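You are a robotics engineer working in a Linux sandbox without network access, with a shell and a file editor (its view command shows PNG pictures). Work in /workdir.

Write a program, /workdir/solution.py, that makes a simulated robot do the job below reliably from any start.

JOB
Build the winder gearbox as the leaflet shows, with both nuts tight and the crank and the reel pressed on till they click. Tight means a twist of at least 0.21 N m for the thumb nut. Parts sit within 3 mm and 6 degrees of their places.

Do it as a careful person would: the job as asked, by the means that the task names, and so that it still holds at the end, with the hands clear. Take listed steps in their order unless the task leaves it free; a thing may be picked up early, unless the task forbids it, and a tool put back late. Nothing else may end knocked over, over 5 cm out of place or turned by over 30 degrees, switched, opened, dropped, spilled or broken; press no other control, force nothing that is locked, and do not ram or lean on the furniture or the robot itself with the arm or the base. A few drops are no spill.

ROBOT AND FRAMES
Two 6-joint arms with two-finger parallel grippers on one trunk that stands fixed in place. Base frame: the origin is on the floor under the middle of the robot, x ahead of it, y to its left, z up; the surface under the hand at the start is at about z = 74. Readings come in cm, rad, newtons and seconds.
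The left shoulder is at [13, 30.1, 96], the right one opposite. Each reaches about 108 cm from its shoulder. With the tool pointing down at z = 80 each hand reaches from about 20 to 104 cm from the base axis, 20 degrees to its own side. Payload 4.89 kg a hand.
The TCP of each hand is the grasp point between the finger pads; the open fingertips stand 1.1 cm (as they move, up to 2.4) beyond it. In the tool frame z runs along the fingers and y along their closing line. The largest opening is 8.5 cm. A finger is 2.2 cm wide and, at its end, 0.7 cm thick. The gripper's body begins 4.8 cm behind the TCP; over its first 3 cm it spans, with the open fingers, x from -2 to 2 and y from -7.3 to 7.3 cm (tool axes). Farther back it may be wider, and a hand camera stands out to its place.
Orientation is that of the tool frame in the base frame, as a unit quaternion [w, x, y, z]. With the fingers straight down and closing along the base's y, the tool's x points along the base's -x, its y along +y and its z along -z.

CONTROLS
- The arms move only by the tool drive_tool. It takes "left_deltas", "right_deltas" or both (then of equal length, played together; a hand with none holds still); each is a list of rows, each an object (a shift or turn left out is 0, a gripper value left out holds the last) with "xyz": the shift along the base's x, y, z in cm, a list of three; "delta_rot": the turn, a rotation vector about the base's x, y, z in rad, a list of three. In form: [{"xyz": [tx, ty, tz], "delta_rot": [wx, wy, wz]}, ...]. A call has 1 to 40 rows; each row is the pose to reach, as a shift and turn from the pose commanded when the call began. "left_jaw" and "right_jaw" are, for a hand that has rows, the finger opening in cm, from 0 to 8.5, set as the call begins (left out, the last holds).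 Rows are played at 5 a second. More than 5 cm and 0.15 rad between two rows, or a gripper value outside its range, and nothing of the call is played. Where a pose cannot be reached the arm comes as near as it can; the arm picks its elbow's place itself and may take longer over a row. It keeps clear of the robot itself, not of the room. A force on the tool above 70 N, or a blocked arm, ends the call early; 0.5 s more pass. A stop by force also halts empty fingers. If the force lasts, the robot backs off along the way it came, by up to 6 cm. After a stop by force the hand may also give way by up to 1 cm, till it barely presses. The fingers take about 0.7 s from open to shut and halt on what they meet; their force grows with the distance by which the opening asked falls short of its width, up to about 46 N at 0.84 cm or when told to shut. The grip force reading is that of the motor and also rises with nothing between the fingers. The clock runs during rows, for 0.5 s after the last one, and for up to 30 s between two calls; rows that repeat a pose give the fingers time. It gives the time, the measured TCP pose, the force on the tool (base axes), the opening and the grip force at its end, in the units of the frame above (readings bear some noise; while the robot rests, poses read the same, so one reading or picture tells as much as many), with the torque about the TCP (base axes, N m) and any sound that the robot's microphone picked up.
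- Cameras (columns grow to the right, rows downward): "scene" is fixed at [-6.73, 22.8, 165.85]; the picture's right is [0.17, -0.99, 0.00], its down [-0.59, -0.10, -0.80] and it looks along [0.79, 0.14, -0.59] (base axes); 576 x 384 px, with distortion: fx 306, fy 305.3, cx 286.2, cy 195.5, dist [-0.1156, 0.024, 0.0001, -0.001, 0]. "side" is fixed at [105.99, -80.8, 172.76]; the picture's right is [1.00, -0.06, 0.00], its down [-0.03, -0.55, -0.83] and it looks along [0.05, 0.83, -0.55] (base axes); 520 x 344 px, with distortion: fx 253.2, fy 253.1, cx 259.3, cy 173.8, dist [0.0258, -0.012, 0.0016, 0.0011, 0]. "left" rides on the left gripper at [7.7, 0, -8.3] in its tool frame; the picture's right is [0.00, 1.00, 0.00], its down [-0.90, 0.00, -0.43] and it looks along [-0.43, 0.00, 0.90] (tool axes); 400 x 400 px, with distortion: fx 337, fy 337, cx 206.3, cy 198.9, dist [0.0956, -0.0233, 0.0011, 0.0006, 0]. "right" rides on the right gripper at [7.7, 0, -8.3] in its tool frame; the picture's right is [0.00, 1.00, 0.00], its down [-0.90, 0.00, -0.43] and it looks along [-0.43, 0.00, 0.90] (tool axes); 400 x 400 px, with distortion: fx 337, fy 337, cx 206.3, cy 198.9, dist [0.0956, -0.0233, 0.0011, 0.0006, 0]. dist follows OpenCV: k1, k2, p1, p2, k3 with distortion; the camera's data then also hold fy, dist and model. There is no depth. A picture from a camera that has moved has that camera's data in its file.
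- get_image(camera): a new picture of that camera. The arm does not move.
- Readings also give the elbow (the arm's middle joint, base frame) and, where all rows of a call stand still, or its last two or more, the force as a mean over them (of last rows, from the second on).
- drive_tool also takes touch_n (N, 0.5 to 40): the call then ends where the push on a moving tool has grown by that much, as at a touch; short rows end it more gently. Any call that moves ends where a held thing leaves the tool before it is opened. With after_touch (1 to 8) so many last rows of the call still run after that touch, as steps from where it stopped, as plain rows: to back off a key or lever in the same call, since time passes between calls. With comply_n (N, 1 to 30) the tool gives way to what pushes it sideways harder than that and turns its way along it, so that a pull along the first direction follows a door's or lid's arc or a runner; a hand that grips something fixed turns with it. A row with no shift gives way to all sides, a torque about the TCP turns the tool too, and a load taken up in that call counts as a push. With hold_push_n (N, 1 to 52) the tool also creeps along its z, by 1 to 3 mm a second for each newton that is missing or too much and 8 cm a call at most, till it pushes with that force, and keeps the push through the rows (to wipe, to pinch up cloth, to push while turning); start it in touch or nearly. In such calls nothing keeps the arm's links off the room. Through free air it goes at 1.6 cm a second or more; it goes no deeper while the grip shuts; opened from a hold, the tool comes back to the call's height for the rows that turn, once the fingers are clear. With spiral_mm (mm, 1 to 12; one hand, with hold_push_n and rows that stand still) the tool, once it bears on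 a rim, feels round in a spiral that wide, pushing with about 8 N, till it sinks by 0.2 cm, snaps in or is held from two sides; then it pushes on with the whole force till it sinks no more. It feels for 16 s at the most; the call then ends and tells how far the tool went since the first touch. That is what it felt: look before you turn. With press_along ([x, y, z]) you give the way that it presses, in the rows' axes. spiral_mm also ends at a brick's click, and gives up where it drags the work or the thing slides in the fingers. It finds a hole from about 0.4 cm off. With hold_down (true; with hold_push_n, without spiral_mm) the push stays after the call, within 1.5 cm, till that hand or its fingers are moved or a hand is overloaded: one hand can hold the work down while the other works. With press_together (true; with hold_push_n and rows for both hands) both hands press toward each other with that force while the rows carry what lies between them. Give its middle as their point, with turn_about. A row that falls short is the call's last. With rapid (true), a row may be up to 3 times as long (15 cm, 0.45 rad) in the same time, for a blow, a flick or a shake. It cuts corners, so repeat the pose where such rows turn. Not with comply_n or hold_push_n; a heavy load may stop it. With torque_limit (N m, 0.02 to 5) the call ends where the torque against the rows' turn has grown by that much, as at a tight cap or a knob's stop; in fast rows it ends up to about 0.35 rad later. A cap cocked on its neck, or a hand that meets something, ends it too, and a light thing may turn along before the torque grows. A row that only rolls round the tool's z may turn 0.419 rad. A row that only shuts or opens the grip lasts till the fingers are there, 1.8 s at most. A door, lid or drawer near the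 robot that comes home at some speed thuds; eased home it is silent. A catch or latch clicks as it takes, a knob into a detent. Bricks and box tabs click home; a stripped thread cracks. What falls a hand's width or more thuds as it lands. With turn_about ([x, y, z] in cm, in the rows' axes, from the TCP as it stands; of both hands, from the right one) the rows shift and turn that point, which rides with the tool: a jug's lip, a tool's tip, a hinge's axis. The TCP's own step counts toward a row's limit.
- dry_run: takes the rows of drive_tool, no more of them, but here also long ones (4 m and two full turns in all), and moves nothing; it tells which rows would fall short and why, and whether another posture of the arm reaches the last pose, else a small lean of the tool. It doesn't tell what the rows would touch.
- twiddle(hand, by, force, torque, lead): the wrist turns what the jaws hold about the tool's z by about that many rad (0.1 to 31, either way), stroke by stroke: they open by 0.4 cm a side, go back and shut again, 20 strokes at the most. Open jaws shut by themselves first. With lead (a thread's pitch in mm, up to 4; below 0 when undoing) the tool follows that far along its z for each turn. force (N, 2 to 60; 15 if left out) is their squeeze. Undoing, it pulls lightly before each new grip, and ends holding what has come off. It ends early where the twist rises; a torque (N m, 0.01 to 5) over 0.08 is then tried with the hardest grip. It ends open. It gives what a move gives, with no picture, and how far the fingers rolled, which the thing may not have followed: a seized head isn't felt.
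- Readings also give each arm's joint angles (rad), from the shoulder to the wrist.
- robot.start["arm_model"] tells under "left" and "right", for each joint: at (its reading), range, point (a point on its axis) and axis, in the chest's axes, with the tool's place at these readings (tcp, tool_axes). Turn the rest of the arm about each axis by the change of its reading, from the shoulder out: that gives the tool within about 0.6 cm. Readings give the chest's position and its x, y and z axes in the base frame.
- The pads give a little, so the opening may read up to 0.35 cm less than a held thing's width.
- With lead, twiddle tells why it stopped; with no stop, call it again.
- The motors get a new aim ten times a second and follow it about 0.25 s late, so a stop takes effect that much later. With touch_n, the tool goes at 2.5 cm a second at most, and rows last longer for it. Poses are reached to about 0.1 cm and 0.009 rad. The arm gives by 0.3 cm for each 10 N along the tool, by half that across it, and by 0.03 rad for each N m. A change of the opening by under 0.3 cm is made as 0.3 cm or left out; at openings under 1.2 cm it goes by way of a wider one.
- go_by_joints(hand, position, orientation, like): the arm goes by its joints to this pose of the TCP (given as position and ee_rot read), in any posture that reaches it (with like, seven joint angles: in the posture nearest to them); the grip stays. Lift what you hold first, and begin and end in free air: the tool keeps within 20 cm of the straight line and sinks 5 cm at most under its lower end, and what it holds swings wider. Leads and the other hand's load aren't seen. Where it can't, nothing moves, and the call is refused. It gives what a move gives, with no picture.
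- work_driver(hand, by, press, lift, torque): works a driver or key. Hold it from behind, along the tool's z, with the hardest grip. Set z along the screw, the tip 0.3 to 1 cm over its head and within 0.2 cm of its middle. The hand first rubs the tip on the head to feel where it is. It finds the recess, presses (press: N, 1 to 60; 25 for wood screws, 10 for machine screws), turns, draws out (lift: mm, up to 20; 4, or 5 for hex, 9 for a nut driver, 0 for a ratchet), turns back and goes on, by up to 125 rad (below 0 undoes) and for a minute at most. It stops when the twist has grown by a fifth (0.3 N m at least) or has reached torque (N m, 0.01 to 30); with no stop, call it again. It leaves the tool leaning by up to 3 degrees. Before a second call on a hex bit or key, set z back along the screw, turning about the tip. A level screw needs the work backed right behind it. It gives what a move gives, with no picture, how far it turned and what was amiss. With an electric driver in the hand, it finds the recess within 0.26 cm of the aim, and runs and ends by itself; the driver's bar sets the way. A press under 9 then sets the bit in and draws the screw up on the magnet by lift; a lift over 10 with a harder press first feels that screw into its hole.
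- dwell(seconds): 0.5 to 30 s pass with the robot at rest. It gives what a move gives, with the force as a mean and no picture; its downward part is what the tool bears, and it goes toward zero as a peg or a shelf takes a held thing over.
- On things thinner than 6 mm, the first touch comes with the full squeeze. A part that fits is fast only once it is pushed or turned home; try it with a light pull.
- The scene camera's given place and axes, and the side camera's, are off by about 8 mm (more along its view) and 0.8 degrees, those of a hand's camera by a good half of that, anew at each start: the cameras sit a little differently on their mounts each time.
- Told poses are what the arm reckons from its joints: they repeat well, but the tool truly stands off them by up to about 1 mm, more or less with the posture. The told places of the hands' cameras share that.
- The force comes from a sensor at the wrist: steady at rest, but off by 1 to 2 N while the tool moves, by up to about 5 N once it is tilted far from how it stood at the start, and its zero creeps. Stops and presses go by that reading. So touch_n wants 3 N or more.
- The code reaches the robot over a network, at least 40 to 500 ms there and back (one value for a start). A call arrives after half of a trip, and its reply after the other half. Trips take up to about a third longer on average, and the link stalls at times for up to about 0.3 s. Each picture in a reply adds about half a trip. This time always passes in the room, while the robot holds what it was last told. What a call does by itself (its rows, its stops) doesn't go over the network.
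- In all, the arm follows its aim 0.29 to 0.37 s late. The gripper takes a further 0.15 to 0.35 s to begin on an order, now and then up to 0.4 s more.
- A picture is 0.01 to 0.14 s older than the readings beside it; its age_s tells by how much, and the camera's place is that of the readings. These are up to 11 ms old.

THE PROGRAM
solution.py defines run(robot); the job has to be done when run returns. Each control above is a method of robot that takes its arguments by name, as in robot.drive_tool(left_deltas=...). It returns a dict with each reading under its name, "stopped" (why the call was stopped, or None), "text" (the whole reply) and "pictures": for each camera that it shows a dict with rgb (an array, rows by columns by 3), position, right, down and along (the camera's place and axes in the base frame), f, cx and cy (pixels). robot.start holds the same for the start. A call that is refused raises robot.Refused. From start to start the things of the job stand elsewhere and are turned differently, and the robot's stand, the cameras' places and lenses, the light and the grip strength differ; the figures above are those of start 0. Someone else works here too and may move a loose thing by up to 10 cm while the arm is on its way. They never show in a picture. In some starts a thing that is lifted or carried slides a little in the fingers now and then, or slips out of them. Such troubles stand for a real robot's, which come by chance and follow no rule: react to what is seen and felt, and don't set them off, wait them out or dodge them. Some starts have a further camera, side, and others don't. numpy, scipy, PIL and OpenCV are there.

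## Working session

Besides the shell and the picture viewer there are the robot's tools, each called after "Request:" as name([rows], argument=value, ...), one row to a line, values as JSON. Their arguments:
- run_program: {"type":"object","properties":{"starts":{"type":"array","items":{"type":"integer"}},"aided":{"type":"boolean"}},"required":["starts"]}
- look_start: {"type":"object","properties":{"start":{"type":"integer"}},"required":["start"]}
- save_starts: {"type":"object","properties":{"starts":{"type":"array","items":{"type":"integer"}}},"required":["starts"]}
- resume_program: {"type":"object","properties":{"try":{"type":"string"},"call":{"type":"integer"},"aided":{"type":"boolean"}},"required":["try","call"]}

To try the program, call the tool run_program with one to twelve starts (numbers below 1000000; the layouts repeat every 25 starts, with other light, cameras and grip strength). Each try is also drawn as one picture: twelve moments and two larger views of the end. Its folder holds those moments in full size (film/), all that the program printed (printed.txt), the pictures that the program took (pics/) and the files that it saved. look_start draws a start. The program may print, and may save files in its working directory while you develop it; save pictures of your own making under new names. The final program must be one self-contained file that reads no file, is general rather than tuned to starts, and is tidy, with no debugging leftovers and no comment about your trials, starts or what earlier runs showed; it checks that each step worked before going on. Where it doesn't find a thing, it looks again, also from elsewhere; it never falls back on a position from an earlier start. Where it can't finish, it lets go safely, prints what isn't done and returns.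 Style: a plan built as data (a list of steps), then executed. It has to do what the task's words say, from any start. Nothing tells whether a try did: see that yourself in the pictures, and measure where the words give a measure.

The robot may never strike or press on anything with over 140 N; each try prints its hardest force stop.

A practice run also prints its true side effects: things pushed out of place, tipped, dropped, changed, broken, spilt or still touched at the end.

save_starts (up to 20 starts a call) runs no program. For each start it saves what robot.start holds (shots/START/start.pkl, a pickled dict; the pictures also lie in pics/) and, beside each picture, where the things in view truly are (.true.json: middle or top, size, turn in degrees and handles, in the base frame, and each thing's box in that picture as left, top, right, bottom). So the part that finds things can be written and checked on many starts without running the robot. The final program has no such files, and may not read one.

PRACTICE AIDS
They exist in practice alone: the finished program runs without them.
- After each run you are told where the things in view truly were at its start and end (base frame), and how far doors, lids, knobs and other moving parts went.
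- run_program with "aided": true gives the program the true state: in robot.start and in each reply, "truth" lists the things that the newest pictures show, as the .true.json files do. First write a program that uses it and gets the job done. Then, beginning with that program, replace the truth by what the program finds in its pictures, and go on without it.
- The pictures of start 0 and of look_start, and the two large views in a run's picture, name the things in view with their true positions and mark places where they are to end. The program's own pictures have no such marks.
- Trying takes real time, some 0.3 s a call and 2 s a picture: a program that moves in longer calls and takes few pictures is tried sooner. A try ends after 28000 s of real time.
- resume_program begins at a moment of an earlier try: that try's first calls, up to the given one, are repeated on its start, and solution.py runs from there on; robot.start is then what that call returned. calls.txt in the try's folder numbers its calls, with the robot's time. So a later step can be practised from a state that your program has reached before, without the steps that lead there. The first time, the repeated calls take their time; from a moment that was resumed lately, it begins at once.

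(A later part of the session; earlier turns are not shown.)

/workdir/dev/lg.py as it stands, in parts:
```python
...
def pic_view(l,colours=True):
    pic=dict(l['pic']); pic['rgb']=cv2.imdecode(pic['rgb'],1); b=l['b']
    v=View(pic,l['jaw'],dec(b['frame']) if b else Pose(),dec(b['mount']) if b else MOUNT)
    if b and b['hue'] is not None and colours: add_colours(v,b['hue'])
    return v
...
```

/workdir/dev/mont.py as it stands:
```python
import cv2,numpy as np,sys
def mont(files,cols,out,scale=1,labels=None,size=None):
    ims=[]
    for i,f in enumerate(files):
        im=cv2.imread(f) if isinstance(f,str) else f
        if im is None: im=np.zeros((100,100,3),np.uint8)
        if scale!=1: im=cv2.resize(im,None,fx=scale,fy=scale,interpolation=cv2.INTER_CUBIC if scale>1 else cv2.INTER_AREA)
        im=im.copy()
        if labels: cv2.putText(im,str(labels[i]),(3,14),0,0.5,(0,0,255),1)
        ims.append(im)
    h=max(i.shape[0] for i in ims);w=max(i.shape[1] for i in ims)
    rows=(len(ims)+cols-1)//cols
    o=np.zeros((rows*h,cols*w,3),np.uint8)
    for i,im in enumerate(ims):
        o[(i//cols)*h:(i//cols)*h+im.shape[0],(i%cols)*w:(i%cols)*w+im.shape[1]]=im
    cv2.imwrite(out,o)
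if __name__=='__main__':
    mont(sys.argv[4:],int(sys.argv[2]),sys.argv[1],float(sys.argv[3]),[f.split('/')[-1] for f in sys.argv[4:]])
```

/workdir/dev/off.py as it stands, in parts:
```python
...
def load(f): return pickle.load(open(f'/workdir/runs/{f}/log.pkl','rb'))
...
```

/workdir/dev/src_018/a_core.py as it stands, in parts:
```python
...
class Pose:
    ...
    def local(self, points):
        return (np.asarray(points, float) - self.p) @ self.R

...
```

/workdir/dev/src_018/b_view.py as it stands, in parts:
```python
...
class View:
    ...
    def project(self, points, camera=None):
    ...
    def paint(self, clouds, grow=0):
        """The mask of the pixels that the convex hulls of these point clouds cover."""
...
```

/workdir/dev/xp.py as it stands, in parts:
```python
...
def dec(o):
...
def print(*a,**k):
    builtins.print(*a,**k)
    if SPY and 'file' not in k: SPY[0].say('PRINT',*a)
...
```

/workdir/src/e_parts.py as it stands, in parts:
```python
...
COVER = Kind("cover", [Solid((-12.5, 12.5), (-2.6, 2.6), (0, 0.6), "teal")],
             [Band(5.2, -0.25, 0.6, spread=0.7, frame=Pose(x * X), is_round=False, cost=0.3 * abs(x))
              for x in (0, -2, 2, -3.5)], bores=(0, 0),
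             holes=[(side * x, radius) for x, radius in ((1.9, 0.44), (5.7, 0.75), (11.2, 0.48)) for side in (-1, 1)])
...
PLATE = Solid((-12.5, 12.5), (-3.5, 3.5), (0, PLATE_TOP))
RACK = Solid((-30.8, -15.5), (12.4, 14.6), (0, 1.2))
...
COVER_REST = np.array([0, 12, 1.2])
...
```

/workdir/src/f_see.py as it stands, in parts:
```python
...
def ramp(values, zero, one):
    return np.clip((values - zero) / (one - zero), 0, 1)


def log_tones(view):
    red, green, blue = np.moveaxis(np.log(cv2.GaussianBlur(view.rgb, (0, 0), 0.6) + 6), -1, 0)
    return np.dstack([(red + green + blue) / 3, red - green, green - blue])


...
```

```bash
cd /workdir; cat dev/xp.py; echo ------; cat dev/bx.sh; echo ------; cat dev/lg.py; echo ------; cat dev/t_ax2.py; echo -----; cat dev/t_ins.py; echo ----; cat dev/m7.py
```

```text
# ---- development harness (not part of the final program)
import pickle, os, time, io, traceback, sys
np.set_printoptions(precision=2, suppress=True, linewidth=170)
KINDS={k.name:k for k in (CRANK_GEAR, DOUBLE_GEAR, REEL_GEAR, SHORT_SPACER, LONG_SPACER, PILLAR, NUT, CRANK, REEL, AXLE, COVER)}
TRUE={'crank gear':'crank gear','double gear':'double gear','reel gear':'reel gear','short spacer':'short spacer','long spacer':'long spacer','pillar':'metal pillar','thumb nut':'thumb nut','crank':'crank','reel':'take-up reel','axle':'steel axle','cover':'acrylic cover'}
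def enc(o):
    if isinstance(o,Kind): return ('#K',o.name) if o.name in KINDS else ('#C',o.solids[0].middle,o.solids[0].half)
    if isinstance(o,Step): return ('#S',PLAN.index(o))
    if isinstance(o,(Pose,Thing,Grip,Bench,Arm)): return ('#O',type(o).__name__,{k:enc(v) for k,v in vars(o).items() if k not in('robot','reply')})
    if isinstance(o,list): return [enc(x) for x in o]
    return o
def dec(o):
    if isinstance(o,tuple) and o and isinstance(o[0],str):
        if o[0]=='#K': return KINDS[o[1]]
        if o[0]=='#S': return PLAN[o[1]]
        if o[0]=='#C': return Kind('clutter',[Solid(*zip(o[1]-o[2],o[1]+o[2]))])
        if o[0]=='#O':
            c=globals()[o[1]]; x=c.__new__(c); x.__dict__.update({k:dec(v) for k,v in o[2].items()}); return x
    if isinstance(o,list): return [dec(x) for x in o]
    return o
def words(t): return ' '.join(l.split('; the commanded')[0] for l in t.split('\n') if not l.startswith(('left_','right_','chest','time','left joints','right joints')))
class Spy:
    def __init__(s, robot):
        s.r=robot; s.Refused=robot.Refused; s.start=robot.start; s.n=0; s.log=[]; s.truth=robot.start.get('truth') or []; s.state=robot.start; s.b=None; s.step=-1; s.f=open('trace.txt','w'); s.calls=[]
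    def say(s,*a): print(f"[{s.n} t{s.state['time']:.0f} p{len(s.log)}]",*a,file=s.f,flush=True)
    def __getattr__(s, name):
        f=getattr(s.r,name)
        def g(**kw):
            o=f(**kw); s.n+=1
            if o.get('truth') is not None: s.truth=o['truth']
            tag='/'.join(fr.name for fr in traceback.extract_stack() if hasattr(Builder,fr.name) and fr.name not in('look','view','persist','move'))
            if name=='get_image':
                c=kw['camera']; pic=dict(o['pictures'][c]); pic['rgb']=cv2.imencode('.png',np.uint8(pic['rgb']))[1]
                b=s.b; s.log.append(dict(n=s.n,name=tag,step=s.step,cam=c,pic=pic,jaw=s.state[c+'_gripper_width'],truth=s.truth,
                    b=b and dict(frame=enc(b.arm.frame),mount=enc(b.arm.mount),hue=b.hue,grip=enc(b.grip),bench=enc(b.bench))))
                if 'heard' in o['text']: s.say('  !',name,words(o['text'])[:300])
            elif 'time' in o:
                s.state=o; t=words(o['text'])
                s.calls.append((s.n,s.step,tag,name,{k:(len(v) if k.endswith('deltas') else v) for k,v in kw.items()},{k:v for k,v in o.items() if k not in('pictures','truth')}))
                if any(w in t for w in('sound','thud','click','crack','heard')) or (o['stopped'] and 'as was asked' not in str(o['stopped'])): s.say('  !',name,t[:300])
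            return o
        return g
def brief(arm): return f"F{arm.force.round(1)} w{arm.jaw:.2f} | "+words(arm.reply['text'])[:170]
def desc(t): return f"{t.kind.name} {t.middle.round(2)} T{np.degrees(t.pose.tilt):.0f} s{t.score:.2f}"
_slide=slide
def slide(view,kind,pose):
    r=_slide(view,kind,pose)
    if SPY: SPY[0].say('  slide',np.round(r,2))
    return r
SPY=[]
_push=Arm.push
def push(s,poses,force,**k):
    _push(s,poses,force,**k); b=s.robot.b
    s.robot.say('  push',force,k.get('spiral_mm'),b.grip and b.held.pose.p,[words(c[5]['text'])[:150] for c in s.robot.calls[-7:] if 'hold_push_n' in c[4]][-1],'| after',s.force.round(1),s.pose.p)
Arm.push=push
class Dev(Builder):
    def vs(s,thing):
        T=[(s.arm.frame.local(t['centre']),t) for t in s.arm.robot.truth if t['name']==TRUE[thing.kind.name]]
        if not T: return ''
        c,t=min(T,key=lambda x:np.linalg.norm(x[0]-thing.middle)); return f"truth-est {(c-thing.middle).round(2)} T{t.get('tilt')}"
    def note(s,*a): s.arm.robot.say(' ',*a)
    def inspect(s,thing,*a):
        r=super().inspect(thing,*a); s.note('inspect',desc(thing),'->',r[0] and desc(r[0]),s.vs(r[0] or thing)); return r
    def survey(s,*a):
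        t0=time.process_time(); super().survey(*a); s.note('survey',f'cpu {time.process_time()-t0:.0f}','; '.join(desc(t) for t in s.bench.loose),'CLUTTER',[(t.pose.p[:2].round().tolist(),t.kind.solids[0].half.round(1).tolist()) for t in s.bench.clutter])
    def look_round(s,thing):
        super().look_round(thing); s.note('look_round',desc(thing),'->','; '.join(desc(t)+' '+s.vs(t) for t in s.bench.loose if t.kind is thing.kind))
    def pick(s,step):
        super().pick(step); g=s.grip; tip=g.tool.p+finger_tip(g.width)*g.tool.R[:,2]
        s.note('picked',f"w{s.arm.jaw:.2f} pitch{np.degrees(np.arccos(np.clip(-g.tool.R[2,2],-1,1))):.0f} rest{np.degrees(np.arccos(min(g.up[2],1))):.0f} true{int(g.is_true)} rough{int(g.is_rough)} tip{tip.round(2)}")
    def look(s):
        v=super().look()
        if s.grip: s.note('held',s.vs(Thing(s.grip.kind,v.tool@s.grip.tool.inverse())))
        return v
    def is_down(s,step,slack):
        s.note('down?',f"h-seat {s.held.pose.p[2]-step.seat:.2f} xy {(s.held.pose.p-step.x*X)[:2]}",brief(s.arm)[:90]); return super().is_down(step,slack)
    def let_go(s,step,*a):
        super().let_go(step,*a)
        if CHECK: s.look(); s.note('left',s.vs(s.bench.fitted[-1]))
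    def twiddle(s,*a):
        r=super().twiddle(*a); s.note('twiddle',r,s.held.pose.p); return r
    def recover(s):
        s.note('RECOVER',s.arm.pose.p,brief(s.arm)); super().recover()
CHECK=True
import builtins
def print(*a,**k):
    builtins.print(*a,**k)
    if SPY and 'file' not in k: SPY[0].say('PRINT',*a)
def save(spy,b,i):
    pickle.dump(dict(n=spy.n,i=i,b={k:enc(v) for k,v in vars(b).items() if not isinstance(v,View)}),open(f'state_{i}.pkl','wb'))
def begin(robot):
    spy=Spy(robot); SPY.append(spy); i=0
    if RESUME:
        s=pickle.load(open(RESUME,'rb')); b=Dev.__new__(Dev); b.__dict__.update({k:dec(v) for k,v in s['b'].items()}); b.arm.robot=spy; b.arm.reply=spy.start; spy.n=s['n']; spy.b=b; i=s['i']
    else:
        b=spy.b=Dev(find_kit(spy),PLAN); b.persist('measure',b.measure_kit); b.persist('survey',b.survey)
    return spy,b,i
def finish():
    pickle.dump(SPY[0].log,open('log.pkl','wb')); pickle.dump(SPY[0].calls,open('calls.pkl','wb'))
def run(robot):
    i=-1
    try:
        spy,b,i=begin(robot)
        for i in (STEPS or range(i,len(PLAN))):
            spy.step=i; save(spy,b,i); spy.say('STEP',i,PLAN[i]); b.persist(PLAN[i],getattr(b,PLAN[i].action),PLAN[i])
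        b.persist('clear',b.stand_clear); print('all done',round(spy.state['time']))
    except Exception:
        SPY[0].say(traceback.format_exc()); print('FAILED at',i,traceback.format_exc()[-300:])
    finally: finish()
------
#!/bin/bash
# build a development version: bx.sh [state.pkl] [steps]
cd /workdir; cat src/[a-y]_*.py dev/xp.py > solution.py
echo "RESUME='$1'; STEPS=${2:-None}" >> solution.py; python3 -c "
exec(open('solution.py').read())
if RESUME: print('call',pickle.load(open(RESUME,'rb'))['n'])"
------
import sys,glob,pickle,time;sys.path.insert(0,'/workdir/dev')
exec(open('/workdir/dev/off.py').read())
exec(open('/workdir/dev/xp.py').read())
np.set_printoptions(precision=2,suppress=True,linewidth=170)
def pic_view(l,colours=True):
    pic=dict(l['pic']); pic['rgb']=cv2.imdecode(pic['rgb'],1); b=l['b']
    v=View(pic,l['jaw'],dec(b['frame']) if b else Pose(),dec(b['mount']) if b else MOUNT)
    if b and b['hue'] is not None and colours: add_colours(v,b['hue'])
    return v
def bench_of(l): return dec(l['b']['bench'])
def grip_of(l): return dec(l['b']['grip'])
def truth_of(l,name=None):
    f=dec(l['b']['frame']); return [(t['name'],f.local(t['centre']),t.get('tilt'),t) for t in l['truth'] if name in(None,t['name'])]
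class R0:
    def __init__(s,st): s.start=pickle.load(open(f'/workdir/shots/{st%25}/start.pkl','rb'))
def builder_of(run,i):
    s=pickle.load(open(f'/workdir/runs/{run}/state_{i}.pkl','rb')); b=Builder.__new__(Builder); b.__dict__.update({k:dec(v) for k,v in s['b'].items()}); b.arm.reply=R0(int(run.split('start')[1])).start; return b
------
exec(open('/workdir/dev/lg.py').read())
G=Ground([])
for st in (2,4,9,11,17):
    L=load(f'019_start{st}'); C=[l for l in L if l['name']=='close']
    for a,b in zip(C[::2],C[1::2]):
        kind=AXLE if 'axle' in a['part']['name'] else COVER
        vs=[pic_view(a),pic_view(b)]; c=dec(a['b']['frame']).local(a['part']['centre']); T=[t[1] for t in truth_of(a,a['part']['name'])]; t0=time.time()
        f=spot_things(vs,[kind],[FIXTURES],G,(c,5),MAYBE,True)
        print(st,kind.name,c,a['part']['tilt'],f"{time.time()-t0:.1f}s",[(f"e{np.linalg.norm(x.middle-c):.2f}/{min(np.linalg.norm(x.middle-t) for t in T+[c]):.1f} T{np.degrees(x.pose.tilt):.0f} s{x.score:.2f}") for x in f])
-----
# usage: t_ins.py kind run-glob : recognition on the logged pairs of close views
exec(open('/workdir/dev/lg.py').read())
name=sys.argv[1]; kind=KINDS[name]
def pairs():
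    if 'ds' in sys.argv:
        for st,t,c,V in closes(TRUE[name]):
            for v in V: add_colours(v,hue_of(st))
            yield f'ds{st}',V,c,t['tilt']
    for run in sorted(glob.glob('/workdir/runs/'+sys.argv[2])):
        run=run.split('/')[-1]; L=load(run); seen=[]
        for a,b in zip(L,L[1:]):
            if not('inspect' in a['name'] and 'inspect' in b['name'] and a['b']): continue
            va,vb=pic_view(a,False),pic_view(b,False)
            for _,c,tl,_ in truth_of(b,TRUE[name]):
                if np.linalg.norm(va.project(c)-[106,170])<25 and np.linalg.norm(vb.project(c)-[306,170])<25 and all(np.linalg.norm(c-s)>.5 for s in seen):
                    seen.append(c); yield run[4:],[pic_view(a),pic_view(b)],c,tl
out=[]
for tag,V,c,tl in pairs():
    f=spot_things(V,[kind],[FIXTURES],Ground([]),(c,3),0.3); t=max(f,key=lambda t:t.score,default=None)
    out.append(f"{tag.replace('start','')} T{tl}:"+(f"{np.degrees(t.pose.tilt):.0f} s{t.score:.2f} e{np.linalg.norm(t.middle-c):.2f}" if t else 'NONE'))
print(' | '.join(out))
----

def run(robot):
    try:
        spy,b,i=begin(robot); arm=b.arm; rng=np.random.default_rng(int(abs(arm.mount.p[0]*1e6))%100000)
        spots=[(rng.uniform(-22,-15),rng.uniform(7,12)),(rng.uniform(-16,-8),rng.uniform(3,9)),(rng.uniform(-8,4),rng.uniform(-2,2)),(rng.uniform(-14,-4),rng.uniform(5,13))]
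        for k,(x,y) in enumerate(spots):
            b.persist('fetch',b.fetch,PLAN[k]); g=b.grip
            b.travel(Pose([x,y,rng.uniform(3.5,6)],turn(rng.uniform(-.5,0)*Z)@g.upright)@g.tool); b.grip=None; arm.set_jaw(3); arm.call('dwell',seconds=3)
            b.move(b.raised(arm.aim,16)); b.view(np.array([x,y,0]),33); spy.say('DROP',x,y,[(t[1].round(1).tolist(),t[2]) for t in [(t['name'],arm.frame.local(t['centre']),t.get('tilt')) for t in spy.truth if t['name']=='steel axle']])
        b.fetch(PLAN[13]); g=b.grip
        b.travel(Pose([rng.uniform(-3,8),rng.uniform(6,13),rng.uniform(3,6)],turn(rng.uniform(-.5,.5)*Z)@g.upright)@g.tool); b.grip=None; arm.set_jaw(7); arm.call('dwell',seconds=3); b.move(b.raised(arm.aim,18))
        T={}
        for x,y in SURVEY:
            b.view(np.array([x,y,0.]),33); spy.log[-1]['name']='survey2'
            for t in spy.truth:
                if t['name'] in('steel axle','acrylic cover'): T[tuple(np.round(t['centre']))]=t
        for t in T.values():
            c=arm.frame.local(t['centre']); spy.say('AT',t['name'],c,t.get('tilt'))
            d,ap=(34,30) if 'cover' in t['name'] else (20,100)
            for side in(-1,1):
                if b.view(c,d,(206+side*ap,170)): spy.log[-1].update(name='close',part=t)
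        print('ok')
    except Exception:
        SPY[0].say(traceback.format_exc()); print('FAILED',traceback.format_exc()[-300:])
    finally: finish()
```

```bash
cd /workdir; cat dev/off.py | head -60; cat > dev/t_teal.py <<'EOF'
exec(open('/workdir/dev/lg.py').read())
def uv(view,hue):
    t=log_tones(view); return t[...,1]-hue[0],t[...,2]-hue[1]
for run in ['019_start2','019_start4','019_start9','019_start11','019_start17','018_start1','018_start5','018_start12','018_start18','018_start21']:
    L=load(run); l=[l for l in L if 'survey' in l['name'] and l['b']][2]
    v=pic_view(l); u,w=uv(v,l['b']['hue'])
    def st(cloud):
        m=v.paint([cloud])&~v.hidden
        return (np.percentile(u[m],[5,50,95]).round(2),np.percentile(w[m],[5,50,95]).round(2)) if m.sum()>20 else None
    print(run,'cover',*st(COVER.solids[0].head*[.9,.8,1]+COVER_REST),'plate',*(st(PLATE.head*[.8,.5,1]) or []),'rack',*(st(RACK.head) or []))
EOF
python3 dev/t_teal.py
```

```text
import sys,glob,pickle,time;sys.path.insert(0,'/workdir/dev')
from mont import *
for f in sorted(glob.glob('/workdir/src/[a-y]_*.py')): exec(compile(open(f).read(),f,'exec'))
np.set_printoptions(precision=3,suppress=True,linewidth=170)
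def load(f): return pickle.load(open(f'/workdir/runs/{f}/log.pkl','rb'))
def mkview(l,frame=Pose(),mount=MOUNT): return View(l['pic'],l['state'][l['cam']+'_gripper_width'],frame,mount)
def canvas(v,c=None,half=200,s=2,gamma=0.8):
    c=np.array([199.5,199.5]) if c is None else np.round(c)+.5
    im=cv2.getRectSubPix(np.uint8(255*(v.rgb[:,:,::-1]/255)**gamma),(2*half,2*half),(float(c[0]),float(c[1])))
    im=cv2.resize(im,None,fx=s,fy=s,interpolation=cv2.INTER_CUBIC)
    def dots(px,col=(0,0,255),r=1):
        for q in np.reshape(px,(-1,2)): cv2.circle(im,tuple(np.int32((((q-c)+half)*s-.5)*16)),int(r*16),col,-1,cv2.LINE_AA,4)
    return im,dots
DS=[0,2,3,9,10,15,18,21]
CAL={k:(Pose(*v[:2]),Pose(*v[2:])) for k,v in pickle.load(open('/workdir/dev/cal.pkl','rb')).items()}
def closes(name):
    "yields (start, truth thing, centre in kit frame, [views])"
    for st in DS:
        L=load(f'007_start{st}'); f,m=CAL[st]; C=[l for l in L if l['name']=='close' and l['part']['name']==name]
        for a,b in zip(C[::2],C[1::2]): yield st,a['part'],f.local(a['part']['centre']),[mkview(a,f,m),mkview(b,f,m)]
NAMES={'crank gear':CRANK_GEAR,'double gear':DOUBLE_GEAR,'reel gear':REEL_GEAR,'short spacer':SHORT_SPACER,'long spacer':LONG_SPACER,'metal pillar':PILLAR,'thumb nut':NUT,'crank':CRANK,'take-up reel':REEL,'steel axle':AXLE}
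HUE={}
def hue_of(st):
    if st not in HUE: HUE[st]=wood_hue([mkview(l,*CAL[st]) for l in load(f'007_start{st}')[:4]])
    return HUE[st]
def overlay(v,kind,pose,half=None,s=None,gamma=.8):
    half=half or int(1.25*kind.radius*v.scale(pose(kind.middle))); im,d=canvas(v,v.project(pose(kind.middle)),half,s or 110/half,gamma); sk=Sketch(v,kind,pose)
    for k in range(len(kind.colours)): d(v.project(pose(sk.outline(k+1).points)),(255,0,255) if k==0 else (255,255,0),.8)
    if sk.mouth() is not None: d(v.project(pose(sk.mouth().points)),(0,255,0),.8)
    return im
019_start2 cover [-0.55 -0.5  -0.41] [-0.22 -0.18 -0.14] plate [-0.18 -0.17 -0.15] [-0.29 -0.28 -0.27] rack [-0.16 -0.13 -0.01] [-0.27 -0.24 -0.06]
019_start4 cover [-0.56 -0.5  -0.29] [-0.18 -0.15 -0.08] plate [-0.18 -0.17 -0.16] [-0.27 -0.26 -0.24] rack [-0.17 -0.15 -0.04] [-0.25 -0.23 -0.06]
019_start9 cover [-0.55 -0.5  -0.41] [-0.18 -0.15 -0.12] plate [-0.18 -0.17 -0.17] [-0.27 -0.26 -0.25] rack [-0.17 -0.14 -0.03] [-0.25 -0.23 -0.05]
019_start11 cover [-0.56 -0.49 -0.29] [-0.18 -0.15 -0.08] plate [-0.18 -0.17 -0.16] [-0.27 -0.26 -0.24] rack [-0.17 -0.15 -0.03] [-0.25 -0.22 -0.04]
019_start17 cover [-0.56 -0.51 -0.31] [-0.2  -0.17 -0.1 ] plate [-0.18 -0.16 -0.15] [-0.27 -0.26 -0.25] rack [-0.17 -0.15 -0.03] [-0.26 -0.24 -0.06]
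018_start1 cover [-0.56 -0.51 -0.32] [-0.18 -0.14 -0.09] plate [-0.17 -0.16 -0.15] [-0.26 -0.25 -0.24] rack [-0.16 -0.14 -0.02] [-0.24 -0.23 -0.04]
018_start5 cover [-0.54 -0.48 -0.31] [-0.19 -0.16 -0.1 ] plate [-0.16 -0.15 -0.14] [-0.27 -0.25 -0.24] rack [-0.15 -0.14 -0.02] [-0.25 -0.23 -0.05]
018_start12 cover [-0.55 -0.52 -0.4 ] [-0.2  -0.16 -0.12] plate [-0.16 -0.15 -0.14] [-0.26 -0.26 -0.25] rack [-0.15 -0.13 -0.01] [-0.25 -0.23 -0.04]
018_start18 cover [-0.56 -0.51 -0.31] [-0.18 -0.15 -0.09] plate [-0.16 -0.15 -0.14] [-0.25 -0.25 -0.24] rack [-0.16 -0.14 -0.02] [-0.25 -0.24 -0.05]
018_start21 cover [-0.54 -0.49 -0.41] [-0.19 -0.16 -0.13] plate [-0.18 -0.18 -0.17] [-0.28 -0.27 -0.27] rack [-0.16 -0.14 -0.03] [-0.27 -0.24 -0.07]
```

```bash
cd /workdir; grep -n "teal" dev/src_018/*.py | cut -c1-200; cat dev/t_hand.py; cat > dev/t_teal2.py <<'EOF'
exec(open('/workdir/dev/lg.py').read())
ims=[]
def show(l):
    v=pic_view(l); t=log_tones(v); u,w=t[...,1]-l['b']['hue'][0],t[...,2]-l['b']['hue'][1]
    m=ramp(u,-.24,-.36)*ramp(w-.5*u,-.42,-.3)*ramp(w,.1,0)
    ims.append(np.vstack([np.uint8(v.rgb[:,:,::-1]),np.uint8(255*np.dstack([m]*3))]))
for st in (2,9,17):
    L=load(f'019_start{st}'); show([l for l in L if l['name']=='close' and 'cover' in l['part']['name']][0])
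for st in (1,15):
    L=load(f'018_start{st}'); show([l for l in L if l['step']==13 and 'lower' in l['name']][0])
cv2.imwrite('/workdir/dev/a.png',cv2.resize(np.hstack(ims),None,fx=.8,fy=.8))
EOF
python3 dev/t_teal2.py
```

```text
dev/src_018/e_parts.py:106:COVER = Kind("cover", [Solid((-12.5, 12.5), (-2.6, 2.6), (0, 0.6), "teal")],
dev/src_018/f_see.py:41:        "teal": ramp(u, -0.08, -0.2),
dev/src_018/f_see.py:292:GREYS = (None, "white", "black", "teal")            # colours that a picture does not tell well apart
exec(open('/workdir/dev/lg.py').read())
import collections
R=collections.defaultdict(list)
for run in sorted(glob.glob('/workdir/runs/'+sys.argv[1])):
    run=run.split('/')[-1]
    for l in load(run):
        if 'lower' in l['name'] and l['b']['grip']:
            g=grip_of(l); k=g.kind
            if len(sys.argv)>2 and k.name not in sys.argv: continue
            v=pic_view(l); pose=v.tool@g.tool.inverse(); x,y,z=v.tool.R.T
            R[k.name].append([slide(v,k,q) for q in (pose,pose.shifted(.4*z),pose.shifted(.5*x),pose.shifted(-.5*x),pose.turned(.2*y,v.tool.p+1.5*z),pose.turned(-.2*y,v.tool.p+1.5*z),pose.shifted(1*z),pose.shifted(1*x))])
for k,rows in R.items():
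    a=np.array(rows,float); print(k,len(a),'shift',np.percentile(a[:,0,0],[50,85,100]),'rating',np.percentile(a[:,0,1],[0,15,50]),'\n   moved: shift',np.median(a[:,1:,0],0),'rating',np.median(a[:,1:,1],0))
```

View /workdir/dev/a.png

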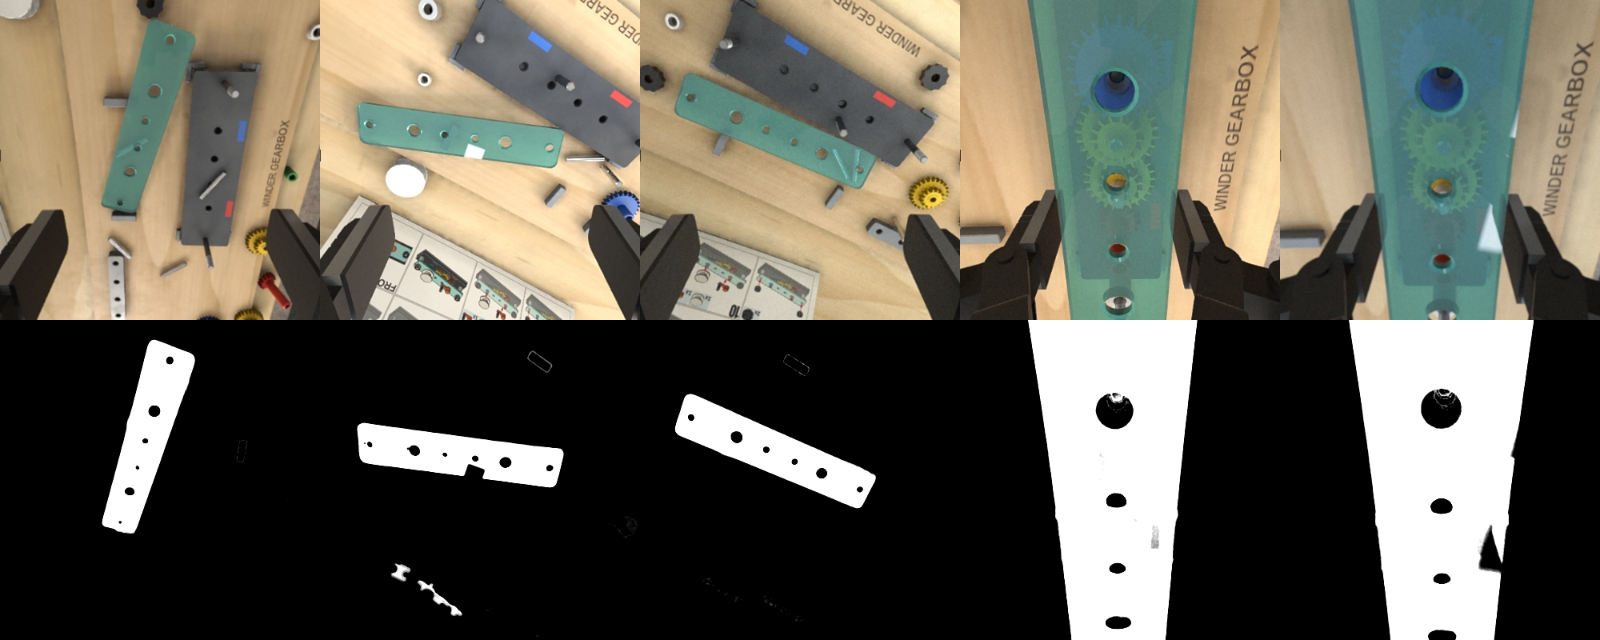

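```bash
cd /workdir; sed -i 's|"teal": ramp(u, -0.08, -0.2),|"teal": ramp(u, -0.24, -0.36) * ramp(v - 0.5 * u, -0.42, -0.3) * ramp(v, 0.1, 0),|' src/f_see.py; python3 dev/t_ax2.py; python3 dev/t_hand.py '018*' cover
```

```text
2 axle [-19.27   4.37   0.41] 90 0.2s ['e0.29/0.3 T86 s0.64']
2 cover [4.53 9.37 1.21] 6 0.8s ['e0.32/0.3 T14 s0.73']
2 axle [-1.77 -0.03  2.41] 90 0.3s ['e0.14/0.1 T89 s0.59']
2 axle [-14.77  12.87   0.41] 90 0.3s ['e0.14/0.1 T84 s0.67']
2 axle [ 2.43 10.67  0.41] 90 0.0s []
4 axle [-15.13  11.19   0.39] 90 0.6s ['e0.14/0.1 T88 s0.71', 'e3.89/0.3 T85 s0.67']
4 axle [-2.49  0.35  2.39] 90 0.3s ['e0.17/0.2 T84 s0.72']
4 axle [-12.66   5.88   2.49] 0 0.5s ['e0.14/0.1 T0 s0.66']
4 axle [-15.42   7.23   0.39] 90 0.7s ['e3.94/0.2 T90 s0.72', 'e3.67/0.1 T0 s0.59', 'e3.49/0.5 T90 s0.64']
4 cover [0.28 7.63 1.89] 5 0.8s ['e0.23/0.2 T9 s0.78']
9 axle [-23.81   9.63   0.39] 90 0.5s ['e0.06/0.1 T80 s0.57', 'e0.06/0.1 T80 s0.58']
9 cover [ 7.52 10.83  1.59] 4 0.7s ['e0.31/0.3 T6 s0.76']
9 axle [-8.32  5.31  0.39] 90 0.0s []
9 axle [-11.22   4.96   2.49] 0 1.1s ['e0.09/0.1 T0 s0.72', 'e0.09/0.1 T0 s0.72', 'e3.19/1.1 T68 s0.49']
9 axle [ 1.72 -1.05  4.49] 0 0.3s ['e0.03/0.0 T0 s0.70']
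11 axle [-18.58  10.96   1.48] 86 0.6s ['e0.12/0.1 T80 s0.61']
11 cover [4.33 6.31 1.98] 6 0.8s ['e0.14/0.1 T9 s0.85']
11 axle [-13.35   8.7    2.48] 0 0.2s ['e0.06/0.1 T0 s0.76']
11 axle [-5.7  -6.99  0.38] 90 0.3s ['e0.13/0.1 T89 s0.65']
11 axle [-0.05 -1.19  2.38] 90 0.3s ['e0.28/0.3 T89 s0.78']
17 axle [-8.23  6.1   0.41] 90 0.2s []
17 axle [-2.44  1.57  4.51] 0 0.6s ['e0.04/0.0 T0 s0.77', 'e0.04/0.0 T0 s0.77', 'e0.04/0.0 T0 s0.77']
17 axle [-6.39  6.95  0.41] 90 0.2s []
17 axle [-18.34  10.85   2.51] 0 0.6s ['e0.02/0.0 T0 s0.65', 'e2.09/2.1 T88 s0.52']
17 cover [2.52 7.08 1.21] 12 0.8s ['e0.26/0.3 T5 s0.73']
cover 11 shift [0.13 0.17 0.19] rating [0.51 0.63 0.66] 
   moved: shift [0.29 0.46 0.34 0.39 0.2  0.59 0.21] rating [0.65 0.6  0.57 0.51 0.66 0.53 0.53]
```

```bash
cd /workdir; cat > dev/t_ax3.py <<'EOF'
exec(open('/workdir/dev/lg.py').read())
ims=[]
for st in (2,4,9,11,17):
    L=load(f'019_start{st}'); C=[l for l in L if l['name']=='close']
    for a,b in zip(C[::2],C[1::2]):
        if 'axle' not in a['part']['name'] or a['part']['tilt']<45: continue
        c=dec(a['b']['frame']).local(a['part']['centre']); col=[]
        for l in (a,b):
            v=pic_view(l); q=v.project(c); q=(float(q[0]),float(q[1]))
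            col+= [cv2.getRectSubPix(np.uint8(v.rgb[:,:,::-1]),(110,110),q), np.dstack([cv2.getRectSubPix(np.uint8(255*v.colours['white']),(110,110),q)]*3)]
        ims.append(np.vstack(col))
cv2.imwrite('/workdir/dev/a.png',cv2.resize(np.hstack(ims),None,fx=1.1,fy=1.1))
EOF
python3 dev/t_ax3.py
```

```text
(no output)
```

View /workdir/dev/a.png

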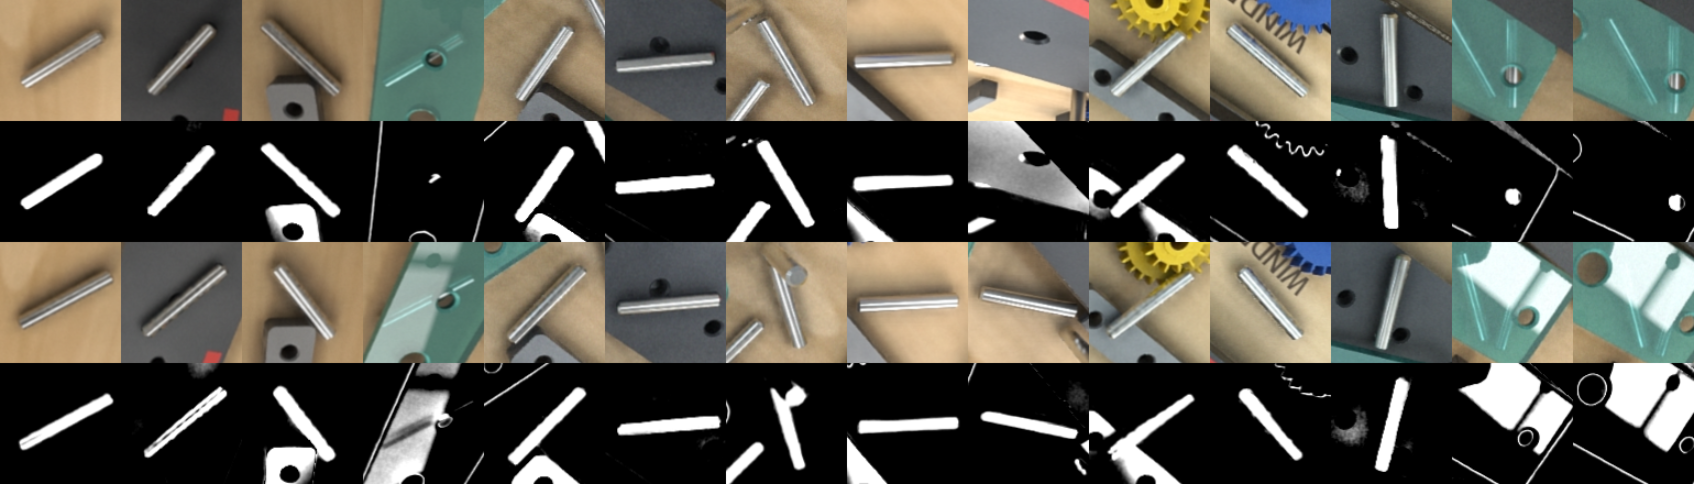

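```bash
cd /workdir; cat > dev/t_ax4.py <<'EOF'
exec(open('/workdir/dev/lg.py').read())
ims=[]
for st,k in ((2,3),(4,0),(11,0),(17,3)):
    L=load(f'019_start{st}'); C=[l for l in L if l['name']=='close']
    l=C[2*k]; v=pic_view(l); m=v.paint([PLATE.head,RACK.head],2); im=np.uint8(v.rgb[:,:,::-1]).copy(); im[m^(cv2.erode(np.uint8(m),np.ones((3,3)))>0)]=(0,0,255)
    r=v.paint([RACK.head]); print(st,np.percentile(v.light[r],[10,50,90]))
    ims.append(np.vstack([im,np.dstack([np.uint8(255*v.colours['white'])]*3)]))
cv2.imwrite('/workdir/dev/a.png',np.hstack(ims))
EOF
python3 dev/t_ax4.py
```

```text
2 [-0.37  0.08  0.27]
4 [-0.3  -0.02  0.21]
11 [-0.29 -0.01  0.22]
17 [-0.21  0.02  0.18]
```

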